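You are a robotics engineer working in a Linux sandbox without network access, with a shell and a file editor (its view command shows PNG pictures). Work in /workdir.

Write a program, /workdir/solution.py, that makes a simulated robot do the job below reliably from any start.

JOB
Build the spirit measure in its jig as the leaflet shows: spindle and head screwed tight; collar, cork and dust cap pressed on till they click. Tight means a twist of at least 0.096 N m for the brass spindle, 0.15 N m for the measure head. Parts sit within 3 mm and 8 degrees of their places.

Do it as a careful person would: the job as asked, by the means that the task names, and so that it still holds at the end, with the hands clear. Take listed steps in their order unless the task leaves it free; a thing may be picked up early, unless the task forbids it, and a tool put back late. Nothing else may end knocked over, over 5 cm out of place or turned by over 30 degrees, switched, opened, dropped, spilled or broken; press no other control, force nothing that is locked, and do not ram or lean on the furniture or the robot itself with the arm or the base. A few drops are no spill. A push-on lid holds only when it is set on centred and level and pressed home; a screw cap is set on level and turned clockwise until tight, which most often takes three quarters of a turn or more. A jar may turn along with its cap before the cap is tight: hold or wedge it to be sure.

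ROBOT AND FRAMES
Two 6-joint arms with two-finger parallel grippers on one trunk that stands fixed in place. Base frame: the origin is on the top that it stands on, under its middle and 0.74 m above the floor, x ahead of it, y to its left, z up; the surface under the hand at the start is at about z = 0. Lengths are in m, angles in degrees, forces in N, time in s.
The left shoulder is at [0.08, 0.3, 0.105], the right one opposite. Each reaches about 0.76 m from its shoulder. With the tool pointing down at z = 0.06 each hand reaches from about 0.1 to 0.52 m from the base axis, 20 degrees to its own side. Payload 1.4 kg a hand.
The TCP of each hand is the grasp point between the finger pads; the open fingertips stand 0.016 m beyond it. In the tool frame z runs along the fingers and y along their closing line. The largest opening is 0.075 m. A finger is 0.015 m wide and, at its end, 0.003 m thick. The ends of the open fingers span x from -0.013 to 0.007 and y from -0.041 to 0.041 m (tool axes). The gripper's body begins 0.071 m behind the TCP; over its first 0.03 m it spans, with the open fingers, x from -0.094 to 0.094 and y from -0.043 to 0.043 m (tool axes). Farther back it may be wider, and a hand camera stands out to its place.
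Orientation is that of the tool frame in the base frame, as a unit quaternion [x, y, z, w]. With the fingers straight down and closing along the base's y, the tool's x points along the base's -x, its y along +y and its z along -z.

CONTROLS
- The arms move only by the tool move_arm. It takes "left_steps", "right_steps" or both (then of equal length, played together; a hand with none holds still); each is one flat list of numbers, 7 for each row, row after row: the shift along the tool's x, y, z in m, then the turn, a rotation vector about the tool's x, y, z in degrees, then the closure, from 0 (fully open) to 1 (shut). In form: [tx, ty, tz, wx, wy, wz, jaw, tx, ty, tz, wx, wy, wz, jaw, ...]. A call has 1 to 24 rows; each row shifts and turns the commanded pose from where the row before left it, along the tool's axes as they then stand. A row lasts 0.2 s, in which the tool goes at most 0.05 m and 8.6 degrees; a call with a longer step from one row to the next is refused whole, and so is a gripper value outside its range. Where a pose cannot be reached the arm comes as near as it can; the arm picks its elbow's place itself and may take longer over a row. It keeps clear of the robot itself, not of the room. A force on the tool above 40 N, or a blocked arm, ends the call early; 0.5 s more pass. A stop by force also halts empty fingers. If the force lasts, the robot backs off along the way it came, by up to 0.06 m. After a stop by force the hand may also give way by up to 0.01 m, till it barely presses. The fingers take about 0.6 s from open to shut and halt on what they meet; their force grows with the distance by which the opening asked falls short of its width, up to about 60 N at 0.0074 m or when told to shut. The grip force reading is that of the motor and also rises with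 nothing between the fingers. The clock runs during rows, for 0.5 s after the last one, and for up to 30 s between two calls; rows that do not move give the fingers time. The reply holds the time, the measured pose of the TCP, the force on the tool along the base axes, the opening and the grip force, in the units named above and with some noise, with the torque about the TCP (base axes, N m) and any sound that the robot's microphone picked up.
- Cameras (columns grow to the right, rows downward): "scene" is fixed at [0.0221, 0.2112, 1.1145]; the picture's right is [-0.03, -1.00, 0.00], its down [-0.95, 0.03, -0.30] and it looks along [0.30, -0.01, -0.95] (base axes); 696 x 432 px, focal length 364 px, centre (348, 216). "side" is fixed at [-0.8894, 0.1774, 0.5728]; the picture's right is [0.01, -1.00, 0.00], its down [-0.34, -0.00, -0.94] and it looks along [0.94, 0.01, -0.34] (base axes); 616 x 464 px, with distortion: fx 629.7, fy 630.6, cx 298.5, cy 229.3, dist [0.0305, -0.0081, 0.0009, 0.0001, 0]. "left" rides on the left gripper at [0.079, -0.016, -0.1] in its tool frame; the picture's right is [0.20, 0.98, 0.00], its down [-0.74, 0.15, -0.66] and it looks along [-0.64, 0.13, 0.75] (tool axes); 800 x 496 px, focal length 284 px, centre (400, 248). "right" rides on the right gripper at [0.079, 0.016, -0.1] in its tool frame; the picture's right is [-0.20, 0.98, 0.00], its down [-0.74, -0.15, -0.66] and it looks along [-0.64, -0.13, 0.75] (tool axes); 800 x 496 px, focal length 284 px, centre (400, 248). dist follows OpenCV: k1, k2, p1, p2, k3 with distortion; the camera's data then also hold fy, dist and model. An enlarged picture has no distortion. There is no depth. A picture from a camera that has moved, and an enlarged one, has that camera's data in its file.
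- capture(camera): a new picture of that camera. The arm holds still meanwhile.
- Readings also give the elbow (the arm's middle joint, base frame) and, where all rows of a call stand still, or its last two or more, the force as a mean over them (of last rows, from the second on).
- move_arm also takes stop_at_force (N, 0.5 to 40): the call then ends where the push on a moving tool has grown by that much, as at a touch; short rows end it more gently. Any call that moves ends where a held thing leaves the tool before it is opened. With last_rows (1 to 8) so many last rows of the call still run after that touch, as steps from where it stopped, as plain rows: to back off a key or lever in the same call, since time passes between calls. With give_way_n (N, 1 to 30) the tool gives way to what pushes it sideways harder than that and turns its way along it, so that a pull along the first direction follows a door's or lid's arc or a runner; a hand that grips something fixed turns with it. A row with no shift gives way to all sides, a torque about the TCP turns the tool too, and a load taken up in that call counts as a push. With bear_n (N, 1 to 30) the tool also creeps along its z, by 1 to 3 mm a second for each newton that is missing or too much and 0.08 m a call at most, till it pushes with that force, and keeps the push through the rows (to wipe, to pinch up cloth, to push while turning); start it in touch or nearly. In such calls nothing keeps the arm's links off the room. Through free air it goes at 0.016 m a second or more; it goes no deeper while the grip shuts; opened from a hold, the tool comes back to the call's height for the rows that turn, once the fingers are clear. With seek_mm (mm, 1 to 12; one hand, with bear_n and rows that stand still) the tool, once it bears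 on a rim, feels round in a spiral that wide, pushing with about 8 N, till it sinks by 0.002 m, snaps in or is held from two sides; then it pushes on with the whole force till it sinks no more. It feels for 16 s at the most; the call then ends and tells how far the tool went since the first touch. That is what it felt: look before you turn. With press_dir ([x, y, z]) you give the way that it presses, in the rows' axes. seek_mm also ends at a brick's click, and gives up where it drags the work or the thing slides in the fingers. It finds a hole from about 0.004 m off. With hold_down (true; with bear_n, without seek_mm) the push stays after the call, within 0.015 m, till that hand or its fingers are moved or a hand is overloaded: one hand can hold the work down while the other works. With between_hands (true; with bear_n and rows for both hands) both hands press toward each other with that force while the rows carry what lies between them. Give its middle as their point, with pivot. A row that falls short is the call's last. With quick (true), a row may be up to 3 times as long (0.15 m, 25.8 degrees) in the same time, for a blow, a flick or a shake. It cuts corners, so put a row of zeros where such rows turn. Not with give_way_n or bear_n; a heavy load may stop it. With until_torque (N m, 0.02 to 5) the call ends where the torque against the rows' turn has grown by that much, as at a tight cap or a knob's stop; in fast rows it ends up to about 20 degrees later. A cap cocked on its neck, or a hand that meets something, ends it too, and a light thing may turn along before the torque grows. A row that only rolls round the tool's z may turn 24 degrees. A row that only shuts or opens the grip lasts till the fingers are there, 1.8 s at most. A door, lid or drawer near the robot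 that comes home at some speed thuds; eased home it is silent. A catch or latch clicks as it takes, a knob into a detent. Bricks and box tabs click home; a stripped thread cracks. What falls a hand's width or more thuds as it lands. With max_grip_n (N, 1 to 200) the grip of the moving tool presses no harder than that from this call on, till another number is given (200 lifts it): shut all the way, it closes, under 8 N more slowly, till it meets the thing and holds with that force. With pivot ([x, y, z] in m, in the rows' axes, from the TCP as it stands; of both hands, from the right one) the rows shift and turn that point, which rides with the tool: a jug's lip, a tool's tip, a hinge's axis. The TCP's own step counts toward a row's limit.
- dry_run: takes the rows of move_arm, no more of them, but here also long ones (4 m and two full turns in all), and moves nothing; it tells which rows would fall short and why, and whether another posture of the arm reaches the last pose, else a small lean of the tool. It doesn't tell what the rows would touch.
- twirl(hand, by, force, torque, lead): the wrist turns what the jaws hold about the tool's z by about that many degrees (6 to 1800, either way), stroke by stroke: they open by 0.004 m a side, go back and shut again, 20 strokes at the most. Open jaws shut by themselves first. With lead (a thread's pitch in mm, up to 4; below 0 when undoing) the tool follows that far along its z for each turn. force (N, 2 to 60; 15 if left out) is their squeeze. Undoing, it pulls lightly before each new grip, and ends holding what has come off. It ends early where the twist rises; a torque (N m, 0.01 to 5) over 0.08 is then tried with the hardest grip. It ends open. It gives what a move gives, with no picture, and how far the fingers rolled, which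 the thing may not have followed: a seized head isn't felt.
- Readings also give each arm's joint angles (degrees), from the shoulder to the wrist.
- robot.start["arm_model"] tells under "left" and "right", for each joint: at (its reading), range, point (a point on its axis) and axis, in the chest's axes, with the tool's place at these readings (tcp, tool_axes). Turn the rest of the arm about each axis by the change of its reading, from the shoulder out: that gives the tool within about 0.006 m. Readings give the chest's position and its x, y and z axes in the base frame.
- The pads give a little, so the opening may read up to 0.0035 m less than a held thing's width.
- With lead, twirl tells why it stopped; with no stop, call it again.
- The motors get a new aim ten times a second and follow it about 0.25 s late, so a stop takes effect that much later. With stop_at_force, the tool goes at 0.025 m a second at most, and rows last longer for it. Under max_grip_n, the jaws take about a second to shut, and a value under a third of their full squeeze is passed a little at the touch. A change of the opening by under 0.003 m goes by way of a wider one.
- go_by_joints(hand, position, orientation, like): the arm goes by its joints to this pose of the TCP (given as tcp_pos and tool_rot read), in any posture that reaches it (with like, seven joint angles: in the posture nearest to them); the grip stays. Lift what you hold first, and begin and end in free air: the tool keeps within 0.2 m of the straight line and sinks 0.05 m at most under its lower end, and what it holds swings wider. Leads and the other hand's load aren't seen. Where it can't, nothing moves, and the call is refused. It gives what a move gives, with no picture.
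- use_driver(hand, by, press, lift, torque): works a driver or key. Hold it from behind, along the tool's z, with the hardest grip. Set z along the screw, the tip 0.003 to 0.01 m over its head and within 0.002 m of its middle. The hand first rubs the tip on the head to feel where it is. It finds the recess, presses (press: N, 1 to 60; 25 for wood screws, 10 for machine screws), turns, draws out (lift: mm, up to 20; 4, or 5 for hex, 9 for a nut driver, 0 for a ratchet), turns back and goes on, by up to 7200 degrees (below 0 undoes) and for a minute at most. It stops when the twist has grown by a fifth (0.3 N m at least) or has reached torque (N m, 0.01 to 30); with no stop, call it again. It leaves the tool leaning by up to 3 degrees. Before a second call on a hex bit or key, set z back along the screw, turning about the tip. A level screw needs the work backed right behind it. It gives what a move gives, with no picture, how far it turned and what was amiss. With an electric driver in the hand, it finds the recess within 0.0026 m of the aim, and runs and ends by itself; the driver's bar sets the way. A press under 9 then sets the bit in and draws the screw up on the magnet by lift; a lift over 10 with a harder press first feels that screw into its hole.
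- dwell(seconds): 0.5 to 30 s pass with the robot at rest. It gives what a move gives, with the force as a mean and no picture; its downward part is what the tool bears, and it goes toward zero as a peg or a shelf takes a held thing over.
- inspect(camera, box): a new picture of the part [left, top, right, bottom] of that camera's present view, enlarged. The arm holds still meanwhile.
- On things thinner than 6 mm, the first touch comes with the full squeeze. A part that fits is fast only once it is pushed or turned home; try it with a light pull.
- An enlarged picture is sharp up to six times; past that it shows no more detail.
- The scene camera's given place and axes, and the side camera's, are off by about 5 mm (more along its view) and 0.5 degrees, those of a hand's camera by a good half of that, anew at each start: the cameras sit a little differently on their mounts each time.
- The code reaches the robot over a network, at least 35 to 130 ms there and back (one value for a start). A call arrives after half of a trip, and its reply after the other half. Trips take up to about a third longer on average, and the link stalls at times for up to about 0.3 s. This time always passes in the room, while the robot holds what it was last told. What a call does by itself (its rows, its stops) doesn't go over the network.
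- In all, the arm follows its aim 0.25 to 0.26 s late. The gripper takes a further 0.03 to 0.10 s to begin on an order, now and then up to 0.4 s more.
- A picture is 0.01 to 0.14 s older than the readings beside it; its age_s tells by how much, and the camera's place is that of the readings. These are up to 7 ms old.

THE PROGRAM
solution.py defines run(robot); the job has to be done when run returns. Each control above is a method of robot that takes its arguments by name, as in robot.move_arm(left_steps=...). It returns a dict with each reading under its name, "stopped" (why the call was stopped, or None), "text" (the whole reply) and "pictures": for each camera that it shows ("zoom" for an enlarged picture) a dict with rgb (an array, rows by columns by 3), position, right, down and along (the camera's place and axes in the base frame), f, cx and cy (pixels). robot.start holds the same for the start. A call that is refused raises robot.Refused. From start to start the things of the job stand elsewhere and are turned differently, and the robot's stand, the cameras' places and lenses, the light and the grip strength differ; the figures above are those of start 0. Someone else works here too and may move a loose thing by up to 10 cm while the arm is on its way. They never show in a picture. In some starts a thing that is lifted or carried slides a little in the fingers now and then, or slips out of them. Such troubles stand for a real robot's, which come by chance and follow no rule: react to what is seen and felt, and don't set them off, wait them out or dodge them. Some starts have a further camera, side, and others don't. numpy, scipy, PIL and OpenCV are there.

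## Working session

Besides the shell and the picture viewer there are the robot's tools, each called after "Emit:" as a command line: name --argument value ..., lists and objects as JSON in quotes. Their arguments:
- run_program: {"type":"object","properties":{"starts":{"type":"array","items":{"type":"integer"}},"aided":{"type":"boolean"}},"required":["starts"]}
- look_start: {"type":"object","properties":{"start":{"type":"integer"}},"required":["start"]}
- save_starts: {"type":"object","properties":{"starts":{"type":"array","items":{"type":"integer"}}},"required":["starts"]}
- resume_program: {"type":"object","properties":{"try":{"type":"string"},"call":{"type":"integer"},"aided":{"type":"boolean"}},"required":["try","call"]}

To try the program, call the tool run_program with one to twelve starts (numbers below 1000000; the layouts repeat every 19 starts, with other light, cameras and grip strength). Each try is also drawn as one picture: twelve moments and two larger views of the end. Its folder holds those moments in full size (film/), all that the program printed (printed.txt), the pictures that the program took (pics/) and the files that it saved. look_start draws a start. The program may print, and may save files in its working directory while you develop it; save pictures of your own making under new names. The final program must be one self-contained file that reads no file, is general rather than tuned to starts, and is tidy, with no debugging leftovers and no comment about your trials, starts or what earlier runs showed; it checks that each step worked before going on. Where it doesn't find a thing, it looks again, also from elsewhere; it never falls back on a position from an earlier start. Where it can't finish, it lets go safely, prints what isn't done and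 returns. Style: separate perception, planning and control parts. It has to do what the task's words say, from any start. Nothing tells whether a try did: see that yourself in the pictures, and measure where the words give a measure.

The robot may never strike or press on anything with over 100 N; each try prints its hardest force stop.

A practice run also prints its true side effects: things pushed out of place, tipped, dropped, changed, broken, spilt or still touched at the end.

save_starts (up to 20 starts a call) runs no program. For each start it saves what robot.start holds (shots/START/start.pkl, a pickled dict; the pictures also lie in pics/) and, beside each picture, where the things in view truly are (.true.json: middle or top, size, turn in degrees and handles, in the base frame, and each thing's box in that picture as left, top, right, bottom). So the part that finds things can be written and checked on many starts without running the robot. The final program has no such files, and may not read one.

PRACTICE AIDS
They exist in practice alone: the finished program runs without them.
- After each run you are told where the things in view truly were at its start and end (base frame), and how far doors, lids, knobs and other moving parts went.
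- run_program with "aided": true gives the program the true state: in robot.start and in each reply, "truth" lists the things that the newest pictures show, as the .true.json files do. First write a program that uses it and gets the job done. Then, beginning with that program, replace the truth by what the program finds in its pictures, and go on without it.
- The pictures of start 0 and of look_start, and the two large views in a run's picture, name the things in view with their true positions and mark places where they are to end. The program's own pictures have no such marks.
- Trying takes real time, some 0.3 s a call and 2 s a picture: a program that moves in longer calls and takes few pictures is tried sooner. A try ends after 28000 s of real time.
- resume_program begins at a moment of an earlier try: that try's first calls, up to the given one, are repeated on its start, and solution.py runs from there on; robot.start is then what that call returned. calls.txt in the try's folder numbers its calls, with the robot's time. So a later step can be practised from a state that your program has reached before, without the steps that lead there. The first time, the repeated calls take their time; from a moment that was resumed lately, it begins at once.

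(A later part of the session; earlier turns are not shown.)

```bash
cd /workdir; cat sol/f_parts.py sol/g_calib.py sol/h_plan.py
```

```text
AROUND = np.array([rot_z(a)[:, 0] for a in np.arange(24) * np.pi / 12])


def part_pattern(name, pose):
    """The pattern of a part that rests in that pose over the origin, with bare table round it."""
    points, materials = SHAPES[name].skin()
    points = apply(pose, points)
    border = points[np.argmax(points @ AROUND.T, 0)] * [1, 1, 0] + AROUND * 7 * MM
    return ([(points[materials == material], material, 1.0, .1) for material in set(materials)]
            + [(points[::2], 'edge', 1.5, .5), (border, materials[0], -1.0, .0), (border, 'table', 1.0, .5)])


def likely_poses(sight, name, resting, spots, count):
    """The poses on the spots in which a part that rests so matches the view's colours best, with their scores."""
    shape, pattern = SHAPES[name], part_pattern(name, resting)
    for material in (shape.materials[0], 'edge'):
        spots = spots_showing(sight, material, spots, 8 * MM, shape.radius)
    on_table = [(AROUND[::2] * (shape.extent + 20 * MM), 'table', 1.0, .3)]
    spots = spots[pattern_scores(sight, on_table, spots * [1, 1, 0]) > 0]
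    turns = 2 * np.pi if abs(resting[2, 2]) < 0.99 else np.pi if shape.bar is not None else DEG
    yaws = np.arange(0, turns, 10 * DEG)
    places = np.c_[np.repeat(spots[:, :2], len(yaws), 0), np.tile(yaws, len(spots))]
    scores, found = pattern_scores(sight, pattern, places), []
    while len(found) < count and len(places) and scores.max() > 0.1:
        best = np.argmax(scores)
        found.append((upright([*places[best, :2], 0], places[best, 2]) @ resting, scores[best]))
        scores[np.linalg.norm(places[:, :2] - places[best, :2], axis=1) < 8 * MM + shape.radius / 2] = 0
    return found


class Sighting:
    """A part at one place of a view, with a merit made of its colours and its outline."""

    def __init__(self, view, name, guess, score):
        shape = SHAPES[name]
        spread = spread_in(np.eye(4), guess, [5 * MM, 5 * MM, 1 * MM, 0.4 * DEG, 0.4 * DEG, 8 * DEG])
        fit = best_fit(view, shape, guess, spread, (), max(4 * MM, shape.radius / 3))
        self.name, self.pose, self.merit = name, fit.pose, score * fit.support
        pixels = view.pixels(apply(fit.pose, shape.skin()[0])).astype(np.float32)
        self._middle, self._hull = tuple(pixels.mean(0).tolist()), cv2.convexHull(pixels)

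    def overlaps(self, other):
        return any(cv2.pointPolygonTest(a._hull, b._middle, True) > -2 for a, b in ((self, other), (other, self)))


def find_parts(sight, choices):
    """Shares out the things in a view among the parts. choices lists (name, resting pose, spots)."""
    sightings = [Sighting(sight.view, name, pose, score) for name, resting, spots in choices
                 for pose, score in likely_poses(sight, name, resting, spots, 4)]
    names, things, best = list(dict.fromkeys(choice[0] for choice in choices)), [], {}
    merits = np.zeros((len(names), len(sightings)))
    for sighting in sorted(sightings, key=lambda sighting: -sighting.merit):
        column = next((k for k, thing in enumerate(things) if thing.overlaps(sighting)), len(things))
        things += [sighting] * (column == len(things))
        cell = names.index(sighting.name), column
        merits[cell] = best.setdefault(cell, sighting).merit
    cells = zip(*linear_sum_assignment(merits ** 2, maximize=True))
    return {best[cell].name: best[cell] for cell in cells if merits[cell] > 0.15}

class Calibration:
    """Where the hands truly are, learned from the pictures that their cameras take of the jig.

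    A true joint angle is the motor's plus an offset, a bend under the arm's weight and a play that
    depends on the way the joint last turned. A small twist of the tool takes up the rest.
    """
    EXPECTED = np.r_[np.zeros(6), np.array([0, .05, .06, .4, .4, 0, -.15, 0, 0, -.1, -.15, -.15]) * DEG, np.zeros(6)]
    SPREAD = np.r_[np.array([3, 3, 3, 3, 3, 5, .01, .04, .06, .35, .3, .01, .12, .03, .03, .1, .12, .12]) * DEG,
                   np.full(3, 0.8 * MM), np.full(3, 0.25 * DEG)]
    JOINT_NOISE = np.array([.08, .04, .04, .12, .12, .15]) * DEG

    def __init__(self):
        self.values = {hand: self.EXPECTED.copy() for hand in SIDES}
        self.jig = self._first_jig = None
        self._sightings = []

    def set_rough_jig(self, pose):
        self.jig = self._first_jig = pose

    def count(self, hand):
        return sum(sighting[0] == hand for sighting in self._sightings)

    def play(self, hand):
        return self.values[hand][12:18]

    def _correction(self, hand, joints, sense):
        values = self.values[hand]
        return values[:6] + values[6:12] * Chain(hand, joints).gravity_torques() + values[12:18] * sense

    def chain(self, hand, joints, sense):
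        chain = Chain(hand, joints + self._correction(hand, joints, sense))
        chain.tool = chain.tool @ twist(self.values[hand][18:])
        return chain

    def motor_joints(self, hand, pose, slack=0.0):
        """The motor angles for a true tool pose, or None if the arm cannot take it."""
        true = joints_for(hand, pose @ inverse(twist(self.values[hand][18:])))
        if true is None:
            return None
        joints = true - self._correction(hand, true - self.values[hand][:6], 0.0)
        return joints if np.all((joints > LOWEST - slack) & (joints < HIGHEST + slack)) else None

    def learn(self, hand, joints, sense, fit):
        """Takes in a fit of the jig that was made with the arm at these motor angles."""
        seen = inverse(self.chain(hand, joints, sense).tool) @ fit.pose
        self._sightings.append((hand, joints, sense, seen, fit.covariance))
        DATA.append(('sighting', hand, joints, sense, seen, fit.covariance, self._first_jig))
        for tolerance in (np.inf, 100, 30, 30):
            self._improve(tolerance)

    def _improve(self, tolerance):
        """One step toward the likeliest values. Sightings that miss by more than the tolerance count less."""
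        hands, size = list(SIDES), len(self.EXPECTED)
        jig_off = np.r_[(self.jig - self._first_jig)[:2, 3], wrap(yaw_of(self.jig) - yaw_of(self._first_jig))]
        weights = np.r_[self.SPREAD, self.SPREAD, 8 * MM, 8 * MM, 1.5 * DEG] ** -2
        information = np.diag(weights)
        pull = -weights * np.concatenate([self.values[hand] - self.EXPECTED for hand in hands] + [jig_off])
        turn = np.kron(np.eye(2), self.jig[:3, :3])
        for hand, joints, sense, seen, covariance in self._sightings:
            chain = self.chain(hand, joints, sense)
            placed = chain.tool @ seen
            miss = turn @ untwist(inverse(self.jig) @ placed)
            by_joint, axes = chain.jacobian(placed[:3, 3]), chain.tool[:3, :3]
            by_tool = np.block([[axes, np.cross(axes.T, placed[:3, 3] - chain.tool[:3, 3]).T], [0 * axes, axes]])
            slopes, first = np.zeros((6, len(weights))), hands.index(hand) * size
            slopes[:, first:first + size] = np.hstack([by_joint, by_joint * chain.gravity_torques(),
                                                       by_joint * sense, by_tool])
            slopes[[0, 1, 5], [-3, -2, -1]] = -1
            weight = np.linalg.inv(2 * turn @ covariance @ turn.T + by_joint * self.JOINT_NOISE ** 2 @ by_joint.T
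                                   + np.diag(np.repeat([0.15 * MM, 0.05 * DEG], 3) ** 2))
            weight /= 1 + miss @ weight @ miss / tolerance
            information += slopes.T @ weight @ slopes
            pull -= slopes.T @ weight @ miss
        step = np.linalg.solve(information, pull)
        for k, hand in enumerate(hands):
            self.values[hand] = self.values[hand] + step[k * size:(k + 1) * size]
        self.jig = upright(self.jig[:3, 3] + [step[-3], step[-2], 0], yaw_of(self.jig) + step[-1])


# ======================================================================================
# Planning
# ======================================================================================

def hand_spheres(hand, opening):
    """Spheres (x, y, z, radius) in the tool frame that cover the fingers, the gripper and its camera."""
    spheres = []
    for back in np.array([0, 8, 16, 24, 33, 42, 51, 60, 68, 80]) * MM:
        width, thickness = (np.interp(back, Fingers.BACK, v) for v in (Fingers.WIDTH, Fingers.THICKNESS))
        radius = min(thickness / 2, 8 * MM)
        for x in np.linspace(radius, width - radius, int(width / max(7 * MM, 1.5 * radius)) + 2):
            for y in {radius, thickness - radius}:
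                spheres += [(Fingers.EDGE - x, side * (opening / 2 + y), FINGERTIP - radius - back, radius)
                            for side in (-1, 1)]
    spheres += [(x, y, -.088, .018) for x in np.linspace(-.09, .005, 5) for y in (-.035, 0, .035)]
    spheres += [(-.044, 0, z, .045) for z in (-.12, -.15)] + [(-.044, 0, z, .058) for z in (-.18, -.23)]
    spheres += [(x, -.016 * SIDES[hand], -.103, r) for x, r in ((.08, .02), (.05, .012), (.02, .012))]
    return np.array(spheres)


def load_spheres(shape, pose):
    """Spheres that cover a held part, whose pose is given in the tool frame."""
    around = np.array([rot_z(a)[:, 0] for a in np.arange(8) * np.pi / 4])
    points = [around * (shape.radius - 3 * MM) + UP * 3 * MM, [UP * (shape.height - 3 * MM)]]
    if shape.bar is not None:
        points.append([[x, 0, 3 * MM] for x in np.linspace(-1, 1, 9) * shape.extent])
    points = apply(pose, np.vstack(points))
    return np.c_[points, np.full(len(points), 3 * MM)]


def link_spheres(chain):
    """Spheres that cover the upper arm and the forearm."""
    t = np.linspace(0, 1, 7)[:, None]
    points = np.vstack([chain.points[k] + (chain.points[k + 1] - chain.points[k]) * t for k in (1, 2)])
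    return np.c_[points, np.repeat([.045, .06], 7)]


def moved_spheres(pose, spheres):
    return np.c_[apply(pose, spheres[:, :3]), spheres[:, 3]]


def outside(*excess):
    """The distance from a box-like body, given how far a point is beyond each pair of its faces."""
    excess = np.array(excess)
    return np.linalg.norm(np.maximum(excess, 0), axis=0) + np.minimum(excess.max(0), 0)


def box_distance(points, pose, half_x, half_y, top):
    x, y, z = apply(inverse(pose), points).T
    return outside(abs(x) - half_x, abs(y) - half_y, z - top)


def part_distance(points, shape, pose):
    x, y, z = apply(inverse(pose), points).T
    foot = shape.corners[shape.corners[:, 0] > 0.85 * shape.radius, 1].max()
    stem = shape.corners[shape.corners[:, 1] >= min(foot + 1 * MM, shape.height), 0].max()
    radial = np.hypot(x, y)
    distance = np.minimum(outside(radial - shape.radius, z - foot, -z), outside(radial - stem, z - shape.height, -z))
    if shape.bar is not None:
        distance = np.minimum(distance, box_distance(points, pose, shape.bar[0], shape.bar[1], shape.bar[3]))
    return distance


def mast_distance(points):
    """The distance from the pole that leans backward on the robot's trunk."""
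    along, points = rot_y(-25 * DEG)[:, 2], points - UP * 0.1
    return np.linalg.norm(points - np.outer(np.maximum(points @ along, 0), along), axis=1) - 0.025


def guard_distance(hand, pose):
    """How far a hand keeps from where the robot's own guard halts it, near the arms' bases and the trunk."""
    spheres = [(x, side * y, z, r) for x, y, z, r in ((-2, 36, -3, 53), (1, 56, -49, 50), (-59, 37, -57, 69))
               for side in (-1, 1)] + [(89, -18 * SIDES[hand], -109, 54)]
    x, y, z, radius = moved_spheres(pose, np.array(spheres) * MM).T
    ahead, across = x - arm_base('left')[0], abs(abs(y) - arm_base('left')[1])
    found = [outside(abs(ahead) - .005, across - .071, z - .036), outside(np.hypot(ahead, across) - .019, z - .115),
             outside(np.hypot(x, y) - .009, z - .044)]
    return (np.min(found, 0) - radius).min()


class Room:
    """What stands where, and how far a set of spheres keeps from it."""
    FAR = 0.04
    WALL = 0.47    # from the jig, which is bolted to the bench, toward the leaflet
    RANGE = 0.6    # from the jig to the farthest place of a loose thing

    def __init__(self, calibration):
        self.calibration = calibration
        self.leaflet = self.rest = None
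        self.loose = {}
        self.built = {}
        self.arms = {}
        self.mishaps = []       # tool poses in which a grasp has failed
        self.mistaken = []      # (name, place) where a closer look did not bear a sighting out

    @property
    def jig(self):
        return self.calibration.jig

    def shift(self, shift):
        """Corrects the places of all that was seen beside the jig."""
        self.leaflet = shifted(self.leaflet, shift)
        self.rest = None if self.rest is None else shifted(self.rest, shift)
        self.loose = {name: shifted(pose, shift) for name, pose in self.loose.items()}

    def open_spots(self, step):
        """A grid of the places on the table where loose things can be."""
        spots = disc(step, self.jig[:3, 3], self.RANGE)
        return spots[self.distances(np.c_[spots + UP * 5 * MM, np.zeros(len(spots))], ('rest', *self.loose)) > 0]

    def bodies(self, ignore=()):
        """The (shape, pose) of every part that is loose or in the jig."""
        poses = {**self.loose, **{name: self.jig @ pose for name, pose in self.built.items()}}
        return [(SHAPES[name], pose) for name, pose in poses.items() if name not in ignore]

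    def distances(self, spheres, ignore=()):
        """For each sphere its distance from the nearest thing that stands on the table."""
        points = spheres[:, :3]
        found = [outside(np.hypot(points[:, 0], points[:, 1]) - 0.05, points[:, 2] - 0.11), mast_distance(points)]
        found += [box_distance(points, upright(arm_base(hand) * [1, 1, 0]), .04, .105, .01) for hand in SIDES]
        if self.leaflet is not None:
            x, y, z = apply(inverse(self.leaflet), points).T
            found.append(outside(abs(x) - 0.225, (-0.1 - y) * 0.852 + z * 0.524, z - 0.27, y - 0.13))
            backward = self.jig[:3, 1] * np.sign(self.jig[:3, 1] @ self.leaflet[:3, 1])
            found.append(self.WALL - (points - self.jig[:3, 3]) @ backward)
        if self.jig is not None and 'jig' not in ignore:
            found += [box_distance(points, self.jig, *Jig.HALF, Jig.BOLT[2]),
                      box_distance(points, self.jig, *Jig.BLOCK[:2], Jig.TOP)]
        if self.rest is not None and 'rest' not in ignore:
            found.append(box_distance(points, self.rest, *REST_HALF, REST_HEIGHT))
        low, high = points.min(0) - 0.17, points.max(0) + 0.17
        found += [part_distance(points, shape, pose) for shape, pose in self.bodies(ignore)
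                  if np.all((pose[:3, 3] > low) & (pose[:3, 3] < high + 0.05))]
        return np.min(found, 0) - spheres[:, 3]

    def clearance(self, hand, pose, spheres, ignore=(), slack=0.0):
        """How far the arm keeps from everything with its tool at the pose; -1 if out of reach."""
        joints = self.calibration.motor_joints(hand, pose, slack)
        if joints is None:
            return -1.0
        chain = Chain(hand, joints)
        links, tool = link_spheres(chain), moved_spheres(pose, spheres)
        bulk = tool[tool[:, 3] > 7 * MM]
        found = [self.distances(np.vstack([tool, links[8:]]), ignore).min(), self.FAR,
                 2 * (bulk[:, 2] - bulk[:, 3]).min(), guard_distance(hand, chain.tool) - 6 * MM,
                 gap(bulk, np.vstack([links[:5], np.r_[arm_base(hand) * [1, 1, .4], .05]]))]
        found += [gap(np.vstack([bulk, links]), other) - 0.02 for name, other in self.arms.items() if name != hand]
        return min(found)


def gap(some, others):
    """The least distance between two sets of spheres."""
    return (np.linalg.norm(some[:, None, :3] - others[:, :3], axis=2) - some[:, 3:] - others[:, 3]).min()


def stance_of(hand, pose):
    """A tool pose as distance and bearing from the arm's base, height, turn off that bearing, and tilt."""
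    x, y, _ = pose[:3, 3] - arm_base(hand)
    heading, tilt = heading_and_tilt(pose)
    bearing = np.arctan2(y, x)
    return np.array([np.hypot(x, y), bearing, pose[2, 3], wrap(heading - bearing), tilt])


def pose_of(hand, stance):
    distance, bearing, height, turn, tilt = stance
    position = arm_base(hand) * [1, 1, 0] + rot_z(bearing)[:, 0] * distance + UP * height
    return tool_pose(position, bearing + turn, tilt)


def stance_path(hand, stances, step=32 * MM, turn=6 * DEG):
    """Poses through the stances in steps that fit into one row each."""
    poses = []
    for a, b in zip(stances, stances[1:]):
        distance, bearing, height, twisting, tilt = b - a
        length = np.linalg.norm([distance, bearing * max(a[0], b[0]), height])
        count = int(np.ceil(max(length / step, np.hypot(bearing + twisting, tilt) / turn) - 0.02))
        poses += [pose_of(hand, a + (b - a) * k / count) for k in range(1, count + 1)]
    return poses


def straight_path(start, goal, step):
    move = untwist(inverse(start) @ goal)
    count = max(1, int(np.ceil(max(np.linalg.norm(move[:3]) / step, np.linalg.norm(move[3:]) / (5 * DEG)))))
    return [start @ twist(move * k / count) for k in range(1, count + 1)]


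def raised(room, hand, stance, height, distance):
    """The nearest stance within reach that is at least that high and at most that far out."""
    for nearer in (0, .03, .06, .1):
        for straighten in (1, .5, 0):
            for more_tilt in np.arange(0, 56, 5) * DEG:
                other = np.array([min(stance[0], distance) - nearer, stance[1], max(stance[2], height),
                                  stance[3] * straighten, stance[4] + more_tilt])
                joints = room.calibration.motor_joints(hand, pose_of(hand, other))
                if joints is not None and joints[3] < 81 * DEG and joints[2] > 28 * DEG:
                    return other
    return stance


def tilted_into_reach(room, hand, pose):
    """The pose, tilted about the fingertips by as little as keeps the wrist off its end."""
    tip = frame(None, apply(pose, UP * FINGERTIP))
    for axis in (pose[:3, 1], rot_z(stance_of(hand, pose)[1])[:, 1]):
        for more_tilt in np.arange(0, 40, 1.0) * DEG:
            other = tip @ twist(np.r_[0, 0, 0, -axis * more_tilt]) @ inverse(tip) @ pose
            if room.calibration.motor_joints(hand, other) is not None:
                return other
    return pose


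class Route:
    """Finds a way through free air for a hand, as low and direct as is safe."""
    DETOURS = ((.1, 9), (.125, 9), (.15, 9), (.1, .3), (.18, 9), (.15, .3), (.21, 9), (.15, .22), (.24, 9), (.21, .3))

    def __init__(self, room, hand, start, goal, spheres):
        self.room, self.hand, self.spheres, self.goal = room, hand, spheres, goal
        self.ends = [stance_of(hand, start), stance_of(hand, goal)]
        self.slack = (3.5 if room.calibration.motor_joints(hand, start) is not None else 7) * DEG
        self.ends = [raised(room, hand, end, 0, 9) if room.calibration.motor_joints(hand, pose_of(hand, end), self.slack) is None
                     else end for end in self.ends]
        self.tight = [(pose[:3, 3], max(room.clearance(hand, pose_of(hand, end), spheres, slack=np.pi), least))
                      for pose, end, least in zip((start, goal), self.ends, (-0.1, -0.03))]

    def is_free(self, stances, margin):
        """Near its ends a way need not keep more clear of things than the ends themselves do."""
        for pose in stance_path(self.hand, stances, 16 * MM, 3 * DEG):
            wanted = min(margin, *(least - 2 * MM + 15 * margin * np.linalg.norm(pose[:3, 3] - end)
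                                   for end, least in self.tight))
            if self.room.clearance(self.hand, pose, self.spheres, slack=self.slack) < wanted:
                return False
        return True

    def detours(self):
        a, b = self.ends
        yield [a, b]
        for height, distance in self.DETOURS:
            via = ((a, 9), (a, distance), (b, distance), (b, 9))
            yield [a, *(raised(self.room, self.hand, stance, height, far) for stance, far in via), b]

    def roam(self, margin):
        """Grows a tree of free legs from each end till the two meet."""
        random, trees, (a, b) = np.random.default_rng(0), [[[end]] for end in self.ends], self.ends
        for _ in range(150):
            stance = a + (b - a) * np.clip(random.uniform(-.6, 1.6), 0, 1) + random.normal(0, [.05, .15, .04, .4, .2])
            stance, met = raised(self.room, self.hand, stance, random.uniform(0.05, 0.25), 9), []
            for tree in trees:
                branch = min(tree, key=lambda way: np.linalg.norm((way[-1] - stance) * [1, .4, 1, .1, .1]))
                if self.is_free([branch[-1], stance], margin):
                    tree.append(branch + [stance])
                    met.append(tree[-1])
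            if len(met) == 2:
                return met[0] + met[1][-2::-1]
        return None

    def poses(self):
        for margin in (20 * MM, 10 * MM, 2 * MM):
            way = next((way for way in self.detours() if self.is_free(way, margin)), None) or self.roam(margin)
            if way:
                return stance_path(self.hand, way) or [self.goal]
        raise Failure(f'the {self.hand} hand has no free way')


def parking_pose(room, hand):
    """A folded pose, turned away from the other arm as far as the room allows."""
    spheres = hand_spheres(hand, FULL_OPENING)
    poses = [pose_of(hand, [distance, SIDES[hand] * bearing * DEG, .13, 0, 0])
             for bearing in (75, 55, 95, 35, 15, -5, -25) for distance in (.2, .15)]
    return max(poses, key=lambda pose: room.clearance(hand, pose, spheres))


def lookout_poses(room, hand):
    """Free poses from which a hand's camera sees the table round its arm."""
    spheres = hand_spheres(hand, FULL_OPENING)
    poses = [pose_of(hand, [distance, bearing * DEG, .13, 0, tilt * DEG])
             for distance, tilt, way in ((.2, -10, 1), (.42, 10, -1)) for bearing in np.arange(-100, 101, 40) * way]
    return [pose for pose in poses if room.clearance(hand, pose, spheres) > 0.025
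            and np.linalg.norm((pose - room.jig)[:2, 3]) < room.RANGE]


def viewing_poses(room, hand, target, ranges):
    """Free poses whose tool points at the target from one of the ranges."""
    spheres, bearing = hand_spheres(hand, FULL_OPENING), stance_of(hand, frame(None, target))[1]
    poses = [tool_pose(target, bearing + turn * DEG, tilt * DEG) @ frame(None, -UP * distance)
             for turn in (0, -25, 25, -50, 50, -75, 75) for tilt in (0, 15, 30, 45, 58) for distance in ranges]
    return [pose for pose in poses if pose[2, 3] > 0.11 and room.clearance(hand, pose, spheres) > 0.035]


def calibration_poses(room, hand, count):
    """Views of the jig from postures that differ as much as they can."""
    poses = viewing_poses(room, hand, room.jig[:3, 3], (.12, .15, .19, .24, .3))
    if not poses:
        return []
    joints = np.array([room.calibration.motor_joints(hand, pose) for pose in poses]) * [1.5, 1, 1, 1, 1, .6]
    distances = np.array([np.linalg.norm((pose - room.jig)[:3, 3]) for pose in poses])
    chosen = [int(np.argmin(abs(joints[:, 4]) + abs(joints[:, 5]) + 8 * abs(distances - 0.17)))]
    while len(chosen) < min(count, len(poses)):
        novelty = np.linalg.norm(joints[:, None] - joints[chosen], axis=2).min(1)
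        chosen.append(int(np.argmax(novelty / (0.1 + distances))))
    return [poses[k] for k in chosen[:1] + sorted(chosen[1:], key=lambda k: joints[k, 5])]
```

```bash
cd /workdir; cat sol/i_carry.py sol/j_arm.py
```

```text
def stack_top(room):
    return max([Jig.TOP] + [pose[2, 3] + SHAPES[name].height for name, pose in room.built.items()])


def grasp_pose(part, heading, tilt, grip):
    """The tool's pose on a standing part. The more it tilts, the nearer to their corner the pads take it."""
    corner = part[:3, 3] + UP * grip - rot_z(heading)[:, 0] * Fingers.EDGE * max(0.0, 1 - tilt / (45 * DEG))
    return tool_pose(corner, heading, tilt) @ frame(None, (-Fingers.EDGE, 0, -FINGERTIP))


def usual_width(name):
    return SHAPES[name].width_above(STEPS[name].grip * MM)


def wide_opening(width):
    """The opening with which the fingers pass a part that wide."""
    return min(width + 18 * MM, FULL_OPENING)


@dataclass
class Grasp:
    """A way to take a part from the table or to put it there; retreat leads from it into free air."""
    hand: str
    part: np.ndarray
    heading: float
    tilt: float
    grip: float
    width: float
    retreat: np.ndarray
    cost: float

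    @property
    def pose(self):
        return grasp_pose(self.part, self.heading, self.tilt, self.grip)

    @property
    def hover(self):
        return shifted(self.pose, self.retreat)


def posture_cost(room, hand, pose):
    """Grows as the wrist turns and as the joints near their ends."""
    joints = room.calibration.motor_joints(hand, pose, np.pi)
    near_end = np.maximum(0, 1 - np.minimum(joints - LOWEST, HIGHEST - joints) / (10 * DEG))
    return 0.5 * (joints[4] ** 2 + joints[5] ** 2) + (near_end ** 2).sum()


def mishap_cost(room, pose):
    """Grows near the poses in which a grasp has failed."""
    apart = [untwist(inverse(failed) @ pose) / np.repeat([25 * MM, 25 * DEG], 3) for failed in room.mishaps]
    return sum(1.5 * np.exp(-difference @ difference) for difference in apart)


def plan_grasp(room, hand, name, part, heading, tilt, grip):
    """The grasp with that heading, tilt and height of the fingertips, or None if there is no room for it."""
    width = SHAPES[name].width_above(grip)
    pose, spheres = grasp_pose(part, heading, tilt, grip), hand_spheres(hand, wide_opening(width))
    ignore = (name, 'rest') if part[2, 3] > REST_HEIGHT / 2 else (name,)
    clearance = room.clearance(hand, pose, spheres, ignore)
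    if clearance < 3 * MM:
        return None
    rise = max(SHAPES[name].height - grip + 18 * MM, 68 * MM - part[2, 3] - grip, 35 * MM)
    for slant in dict.fromkeys((0.0, tilt / 2, tilt)):
        retreat = (UP - rot_z(heading)[:, 0] * np.tan(slant)) * rise
        retreat *= min(1, 0.1 / np.linalg.norm(retreat))
        least = min(room.clearance(hand, shifted(pose, retreat * share), spheres, ignore) for share in (.25, .5, 1))
        if least >= 3 * MM:
            tight = max(0, 1 - min(least, clearance) / (20 * MM))
            cost = posture_cost(room, hand, pose) + mishap_cost(room, pose) + 3 * tight ** 2 + slant
            return Grasp(hand, part, heading, tilt, grip, width, retreat, cost)
    return None


def grasps(room, hand, name, part, tilt, grip):
    """All grasps of a standing part with that tilt and height of the fingertips, best first."""
    bearing = stance_of(hand, part)[1]
    found = (plan_grasp(room, hand, name, part, bearing + turn * DEG, tilt, grip) for turn in range(-90, 91, 15))
    return sorted((grasp for grasp in found if grasp), key=lambda grasp: grasp.cost)


@dataclass
class Fitting:
    """The yaw at which a held part goes down the jig's axis, and how far it can be turned from there."""
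    yaw: float
    stroke: float
    cost: float


def plan_fitting(room, hand, name, held):
    """The best way to bring a part that is held so into the jig, or None."""
    step, spheres = STEPS[name], hand_spheres(hand, wide_opening(usual_width(name)))

    def cost_at(yaw):
        poses = [upright(room.jig[:3, 3] + UP * height, yaw) @ inverse(held)
                 for height in (stack_top(room) + 14 * MM, step.seat * MM)]
        clearance = min(room.clearance(hand, pose, spheres, ('jig', name, *room.built)) for pose in poses)
        if clearance < 8 * MM:
            return np.inf
        return posture_cost(room, hand, poses[0]) + 3 * max(0, 1 - clearance / (25 * MM)) ** 2

    ahead = stance_of(hand, room.jig)[1] - heading_and_tilt(inverse(held))[0]
    if step.action == 'screw':
        yaws = ahead + np.arange(-90, 91, 15) * DEG
        costs = [cost_at(yaw) for yaw in yaws]
        options = [Fitting(yaws[j], yaws[j] - yaws[i], max(costs[i:j + 1]) / 4 + 3 / (yaws[j] - yaws[i]) - 1.3)
                   for i in range(len(yaws)) for j in range(i + 4, len(yaws))]
    elif SHAPES[name].bar is not None:
        options = [Fitting(yaw, 0.0, cost_at(yaw)) for yaw in yaw_of(room.jig) + np.array([0, np.pi])]
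    else:
        options = [Fitting(yaw, 0.0, cost_at(yaw)) for yaw in ahead + np.arange(-60, 61, 20) * DEG]
    return min((option for option in options if option.cost < np.inf), key=lambda option: option.cost, default=None)


def plan_direct(room, name, part, hands):
    """The best grasp from which the part can go straight into the jig, or None."""
    options = []
    for hand in hands:
        for rank, tilt in enumerate(np.array(STEPS[name].tilts) * DEG):
            found = grasps(room, hand, name, part, tilt, STEPS[name].grip * MM)
            for grasp in found[:1] if SHAPES[name].bar is None else found:
                fitting = plan_fitting(room, hand, name, inverse(grasp.pose) @ part)
                if fitting is not None:
                    far = stance_of(hand, room.jig)[0]
                    options.append((grasp.cost + fitting.cost + 0.4 * rank + 3 * far, grasp))
    return min(options, key=lambda option: option[0], default=(0, None))[1]


def put_downs(room, name, hand, tilt, grip, dislike):
    """Ways to put a part down near the jig and clear of everything, at the least disliked spots first."""
    spots = disc(0.03, room.jig[:3, 3], 0.3)
    spots = spots[spots[:, 0] > 0.1]
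    spots = spots[np.argsort(dislike(spots))]
    margins = room.distances(np.c_[spots + UP * 5 * MM, np.full(len(spots), SHAPES[name].extent)], (name,))
    for margin in (45 * MM, 25 * MM):
        for spot in spots[margins > margin][:25]:
            yield from grasps(room, hand, name, upright(spot), tilt, grip)[:1]


def reach_to(hand, spots):
    return np.linalg.norm((spots - arm_base(hand))[..., :2], axis=-1)


def plan_put_down(room, name, hand, held):
    """A way to put the held part down."""
    tool = inverse(held)
    grip = np.clip(apply(tool, UP * FINGERTIP)[2], 1 * MM, 0.75 * SHAPES[name].height)
    for put in put_downs(room, name, hand, heading_and_tilt(tool)[1], grip, lambda spots: abs(reach_to(hand, spots) - 0.3)):
        return put
    raise Failure(f'there is no place to put the {name} down')


def plan_relay(room, name, hands):
    """A grasp of a loose part and one for putting it down where it can be taken into the jig."""
    part, takes = room.loose[name], []
    for hand in hands:
        for tilt in np.array([10, 0, 20, 30, 40, 46, 52, 58, 63, 67]) * DEG:
            for grip in np.arange(STEPS[name].grip * MM, max(0.75 * SHAPES[name].height, 4 * MM), 4 * MM):
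                takes += grasps(room, hand, name, part, tilt, grip)[:1]
                if tilt < 45 * DEG:
                    break
    builder = min(hands, key=lambda hand: reach_to(hand, room.jig[:3, 3]))
    for take in sorted(takes, key=lambda take: take.cost + 2 * take.tilt ** 2 + 20 * take.grip):
        def dislike(spots):
            return (abs(reach_to(take.hand, spots) - 0.3 - 0.25 * take.tilt) + 2 * abs(reach_to(builder, spots) - 0.3)
                    + 0.3 * np.linalg.norm(spots - part[:3, 3], axis=1))
        for put in put_downs(room, name, take.hand, take.tilt, take.grip, dislike):
            if plan_direct(room, name, put.part @ upright(np.zeros(3), yaw_of(part) + put.heading - take.heading), hands):
                return take, put
    raise Failure(f'no hand can bring the {name} to the jig')


def plan_transfer(room, name, hands):
    """A grasp of a loose part, and one for putting it down on the way if it cannot go straight into the jig."""
    take = plan_direct(room, name, room.loose[name], hands)
    return (take, None) if take else plan_relay(room, name, hands)


def plan_retake(room, name, hands):
    """The hand that can best work on a part in the jig, and how it would hold it."""
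    for hand in sorted(hands, key=lambda hand: reach_to(hand, room.jig[:3, 3])):
        for tilt in np.array(STEPS[name].tilts) * DEG:
            for turn in (0,) if SHAPES[name].bar is None else (0, 45, 90, 135):
                held = inverse(grasp_pose(np.eye(4), turn * DEG, tilt, STEPS[name].grip * MM))
                if plan_fitting(room, hand, name, held):
                    return hand, held
    raise Failure(f'no hand can reach the {name} in the jig')

# ======================================================================================
# Control
# ======================================================================================

class Friction:
    """By how much an arm's joints trail their command. It grows with the load and is learned on the way."""
    WIDTH = np.array([.56, .56, .56, 1.27, 1.24, 1.02]) * DEG
    WIDTH_PER_TORQUE = np.array([0, .132, .132, .33, .33, 0]) * DEG
    SAG_PER_TORQUE = np.array([0, -.03, -.025, -.05, 0, 0]) * DEG
    PULSE_START = np.array([.08, 0, -.16, -.24, -.06, -.17]) * DEG
    PULSE_GAIN = np.array([.53, .9, .76, .6, .64, .57])

    def __init__(self, hand):
        self.hand, self.sag, self.width, self.local = hand, np.zeros(6), self.WIDTH.copy(), np.zeros((2, 6))

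    def lead(self, joints, way):
        """The command's lead over joints that turn the given way, from -1 through 0 to 1."""
        torques = Chain(self.hand, joints).gravity_torques()
        return self.sag + self.SAG_PER_TORQUE * torques + way * (self.width + self.WIDTH_PER_TORQUE * abs(torques))

    def pulse(self, joints, change, way):
        """The lead which, kept up for two rows, turns resting joints by a small change."""
        excess = np.minimum(abs(change) / self.PULSE_GAIN, abs(change) + 0.5 * DEG)
        return self.lead(joints, way) + way * (self.PULSE_START + self.local[(way > 0) * 1, range(6)] + excess)

    def learn_move(self, way, short):
        short = np.clip(short, -DEG, DEG) * abs(way)
        self.sag, self.width = self.sag + 0.08 * short, self.width + 0.12 * short * way
        self.local *= 0.7

    def learn_pulse(self, way, short):
        short = np.clip(short * way, -0.4 * DEG, 0.4 * DEG) / self.PULSE_GAIN
        self.local[(way > 0) * 1, range(6)] += 0.45 * short
        self.local[(way <= 0) * 1, range(6)] += 0.15 * short


class Arm:
    """One arm, moved in true poses. It leads its sticky joints by as much as they trail."""

    def __init__(self, robot, hand, room):
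        self.robot, self.hand, self.room, self.calibration = robot, hand, room, room.calibration
        self.joints, self.sense = read_joints(hand, robot.start), np.zeros(6)
        self.opening = robot.start[hand + '_gripper_width']
        self.load, self.sounds = None, []
        self.friction = Friction(hand)
        self.command, self.closure = self.joints.copy(), 0.0
        self._commanded_pose, self._reading = read_pose(hand, robot.start), robot.start
        self._lens = robot.start['pictures'][hand]
        self.mount = self._given_mount = inverse(Chain(hand, self.joints).tool) @ camera_pose(self._lens)
        room.arms[hand] = self.bulk()

    # ---- state

    @property
    def chain(self):
        return self.calibration.chain(self.hand, self.joints, self.sense)

    @property
    def pose(self):
        return self.chain.tool

    @property
    def fingers(self):
        return Fingers(self.opening), self.pose

    def spheres(self):
        """The hand and its load in the tool frame."""
        spheres = hand_spheres(self.hand, max(self.opening, FULL_OPENING * (1 - self.closure)))
        return spheres if self.load is None else np.vstack([spheres, load_spheres(*self.load)])

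    def bulk(self):
        """The whole arm, coarsely, in the base frame."""
        tool = moved_spheres(self.pose, hand_spheres(self.hand, self.opening))
        return np.vstack([tool[tool[:, 3] > 7 * MM], link_spheres(self.chain)])

    def _note_joints(self, joints):
        self.sense, self.joints = sense_after(self.sense, joints - self.joints), joints

    def _take(self, reading):
        self._reading, self.opening = reading, reading[self.hand + '_gripper_width']
        self._note_joints(read_joints(self.hand, reading))
        self._listen(reading)

    def _listen(self, reply):
        for line in re.findall(r'heard: (.*)', reply['text']):
            self.sounds += re.findall(r'[a-z]+', line)

    # ---- pictures

    def look(self, points=None, margin=10 * MM):
        """A picture of the hand's camera, enlarged round the points if there are any."""
        if points is None:
            reply = self.robot.capture(camera=self.hand)
        else:
            wide = View(self._lens, self.pose @ self.mount)
            reply = self.robot.inspect(camera=self.hand, box=zoom_box(wide, points, margin))
        self._listen(reply)
        picture = reply['pictures'][self.hand if points is None else 'zoom']
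        self._note_joints(joints_for(self.hand, camera_pose(picture) @ inverse(self._given_mount)))
        return View(picture, self.pose @ self.mount)

    # ---- rows

    def play(self, commands, opening=None, **options):
        """Plays a row for each set of commanded motor angles, and then one that sets the opening."""
        commands = np.clip(commands, LOWEST - 3.5 * DEG, HIGHEST + 3.5 * DEG)
        rows, pose = [], self._commanded_pose
        for joints in commands:
            move = untwist(inverse(pose) @ Chain(self.hand, joints).tool)
            count = int(max(np.linalg.norm(move[:3]) / 0.048, np.linalg.norm(move[3:]) / (8.4 * DEG))) + 1
            for following in [pose @ twist(move * k / count) for k in range(1, count + 1)]:
                step = np.round(untwist(inverse(pose) @ following), 9)
                rows.append([*step[:3], *np.degrees(step[3:]), self.closure])
                pose = following
        if opening is not None:
            self.set_opening(opening)
            rows.append([0] * 6 + [self.closure])
        self.command, self._commanded_pose = commands[-1], pose
        for first in range(0, len(rows), 24):
            steps = [float(value) for row in rows[first:first + 24] for value in row]
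            reading = self.robot.move_arm(**{self.hand + '_steps': steps}, **options)
            self._take(reading)
            DATA.append(('call', CLOCK[0], self.hand, self.command, self.joints, reading[self.hand + '_wrist_force'], reading[self.hand + '_wrist_torque'], self.opening))
            stopped = reading['stopped'] or 'out of reach' in reading['text']
            if stopped:
                self._commanded_pose = read_pose(self.hand, reading)
                self.relax()
                break
        if self.load is not None and ('left the tool' in str(reading['stopped']) or self.opening < 2.5 * MM):
            self.load = None
            raise Dropped(f'the {self.hand} hand lost its part')
        if stopped:
            raise Stopped(f'the {self.hand} hand was stopped')

    def relax(self):
        """Commands the pose where the arm stands. Rows add up with small errors, which this also clears."""
        command = np.clip(self.relaxed(), LOWEST - 3.5 * DEG, HIGHEST + 3.5 * DEG)
        pose = Chain(self.hand, command).tool
        try:
            self._take(self.robot.go_by_joints(
                hand=self.hand, position=pose[:3, 3].tolist(), like=self._reading[self.hand + '_joint angles'],
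                orientation=Rotation.from_matrix(pose[:3, :3]).as_quat().tolist()))
            self.command, self._commanded_pose = command, pose
        except self.robot.Refused as e:
            note('REFUSED', e)

    def relaxed(self):
        """The command under which the arm stays where it is and pushes on nothing."""
        return self.joints + self.friction.lead(self.joints, 0)

    def set_opening(self, opening):
        """Sets the opening that the next rows ask for."""
        self.closure = float(np.clip(1 - opening / FULL_OPENING, 0, 1))

    def open_to(self, opening):
        self.load = None
        self.play([self.relaxed()], opening)

    def shut(self, force):
        self.set_opening(0)
        self.play([self.command] * 2, max_grip_n=force)

    # ---- moves

    def joints_along(self, poses):
        """The motor angles from here through the poses, and the way that each joint last turns."""
        path, sense = [self.joints], self.sense
        for pose in poses:
            joints = self.calibration.motor_joints(self.hand, pose, 9 * DEG)
            if joints is None:
                raise Failure(f'the {self.hand} hand cannot reach that far')
            play = self.calibration.play(self.hand)
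            sense = sense_after(sense, joints - play * sense - path[-1])
            path.append(joints - play * sense)
        path = np.array(path)
        return np.vstack([path[:-1], path[-1] + 0.3 * (path[-2] - path[-1]), path[-1]]), sense

    def commands_along(self, path):
        way = np.clip(np.diff(path, axis=0) / (0.04 * DEG), -1, 1)
        return [joints + self.friction.lead(joints, w) for joints, w in zip(path[1:], way)], way[-1]

    def bearing(self, joints, point, force):
        """The extra lead with which the joints push at a point of the tool with a force."""
        chain = Chain(self.hand, joints)
        return chain.jacobian(apply(chain.tool, point))[:3].T @ force / STIFFNESS

    def follow(self, poses, free=True):
        """Goes through the poses, one row each, and comes to rest at the last."""
        path, sense = self.joints_along(poses)
        commands, way = self.commands_along(path)
        self.play([*commands, commands[-1], path[-1] + self.friction.lead(path[-1], 0)])
        self.sense, short = sense, path[-1] - self.joints
        if free and abs(short).max() < 2 * DEG:
            steady = (abs(path[-1] - path[max(0, len(path) - 6)]) > 1.5 * DEG) & (abs(way) == 1)
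            self.friction.learn_move(way * steady, short)
            DATA.append(('move', self.hand, way * steady, short, path[-1] - path[-3]))
        elif free:
            note('SHORT', short / DEG)

    def travel(self, goal):
        """Goes to the goal by a free way."""
        self.follow(Route(self.room, self.hand, self.pose, goal, self.spheres()).poses())
        self.relax()

    def slide(self, goal, step=12 * MM, free=True):
        """Goes to the goal in a straight line."""
        self.follow(straight_path(self.pose, goal, step), free)

    def glide(self, start, goal):
        """Takes the fingertips along a straight line, tilting the hand where the wrist needs that."""
        self.follow([tilted_into_reach(self.room, self.hand, pose) for pose in straight_path(start, goal, 12 * MM)])

    def withdraw(self, shift):
        self.glide(self.pose, shifted(self.pose, shift))

    def nudge(self, change):
        """Turns joints by small angles with a short pulse, which friction does not swallow."""
        start, way = self.joints, np.sign(change) * (abs(change) > 0.06 * DEG)
        pulse = start + self.friction.pulse(start, change, way)
        self.play([pulse, pulse, self.relaxed() + change * abs(way)])
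        self.friction.learn_pulse(way, start + change - self.joints)
        DATA.append(('nudge', self.hand, change, self.joints - start))

    def dip(self, point, depth):
        """Lowers or lifts a point of the tool by the shoulder alone, so that the other joints stay stuck."""
        chain, way = self.chain, np.eye(6)[1] * np.sign(depth)
        change = way * abs(depth / chain.jacobian(apply(chain.tool, point))[2, 1])
        start = self.joints + self.friction.lead(self.joints, way)
        commands = [start + change * share for share in (.35, .7, 1, 1)]
        self.play([*commands, commands[-1] - way * 0.5 * DEG])

    def before_dip(self, pose, point, depth):
        """The pose from which a dip of that depth leads to the given one."""
        chain = self.chain
        angle, pivot = depth / chain.jacobian(apply(pose, point))[2, 1], frame(None, chain.points[1])
        return pivot @ twist(np.r_[0, 0, 0, chain.axes[1] * angle]) @ inverse(pivot) @ pose

    def wiggle(self):
        """Eases the wrist's friction to each side in turn, so that a bevel can guide what is lowered onto it."""
        ease = 0.9 * (self.friction.lead(self.joints, 1) - self.friction.lead(self.joints, 0))
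        middle = self.command + np.eye(6)[1] * 0.5 * DEG
        ways = [(0, 0, 0, pitch, yaw, 0) for pitch, yaw in ((1, 1), (1, -1), (-1, -1), (-1, 1))]
        self.play([*(middle + ease * np.repeat(ways, 2, 0)), self.command])

    def lean_on(self, point, force, rows=3):
        """Pushes at a point of the tool with a force, by commanding each joint to bear its share."""
        start, goal = self.command, self.relaxed() + self.bearing(self.joints, point, force)
        self.play([start + (goal - start) * (k + 1) / rows for k in range(rows)])

    def turn(self, poses, point, force):
        """Turns about the vertical from the first pose through the others while pushing.

        Gives the torque about the turn's axis that the joints then bear beyond their friction.
        """
        path = np.delete(self.joints_along(poses)[0], [0, -2], 0)
        commands, _ = self.commands_along(path)
        commands = [command + self.bearing(joints, point, force) for command, joints in zip(commands, path[1:])]
        self.play([*commands, commands[-1]])
        rates = (path[-1] - path[-2]) / abs(wrap(yaw_of(poses[-1]) - yaw_of(poses[-2])))
        return STIFFNESS * (path[-1] - self.joints) @ rates

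    def correction(self, goal, point, slack=1.0 * DEG):
        """The joint changes that take a point of the tool to where it is in the goal pose.

        Few joints are used where the orientation allows it, since each one that moves adds scatter.
        """
        chain = self.chain
        here = apply(chain.tool, point)
        miss = np.r_[apply(goal, point) - here, untwist(goal @ inverse(chain.tool))[3:]]
        jacobian = chain.jacobian(here)
        for used in ([3, 4], [1, 3, 4], [1, 3, 4, 5], [0, 1, 3, 4, 5], [1, 2, 3, 4, 5]):
            weights = np.repeat([1 / (0.1 * MM), 1 / slack], 3)
            change = np.zeros(6)
            change[used] = np.linalg.lstsq(jacobian[:, used] * weights[:, None], miss * weights, rcond=None)[0]
            left = miss - jacobian @ change
            if np.linalg.norm(left[:3]) < 0.5 * MM and np.linalg.norm(left[3:]) < slack:
                break
        else:
            change = np.linalg.solve(jacobian.T @ jacobian + 1e-7 * np.eye(6), jacobian.T @ miss)
        way = np.sign(change) * (abs(change) > 0.08 * DEG)
        return change - self.calibration.play(self.hand) * (way - self.sense) * abs(way) * 0.5


def sense_after(sense, turn):
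    """Where joints stand in their play, from -1 to 1, after the motors have turned."""
    return np.clip(sense + turn / (0.2 * DEG) * (abs(turn) > 0.05 * DEG), -1, 1)


def zoom_box(view, points, margin):
    """The part of a view, in its own proportions, that holds the points and a margin round them."""
    points = np.reshape(points, (-1, 3))
    pixels = np.clip(view.pixels(points), 0, view.size)
    room = margin * view.focal / max(view.depths(points).min(), 0.05)
    share = np.clip(((np.ptp(pixels, axis=0) + 2 * room) / view.size).max(), 1 / 5.9, 0.95)
    half = view.size * share / 2
    middle = np.clip((pixels.min(0) + pixels.max(0)) / 2, half, view.size - half)
    return [int(round(v)) for v in (*(middle - half), *(middle + half))]
```

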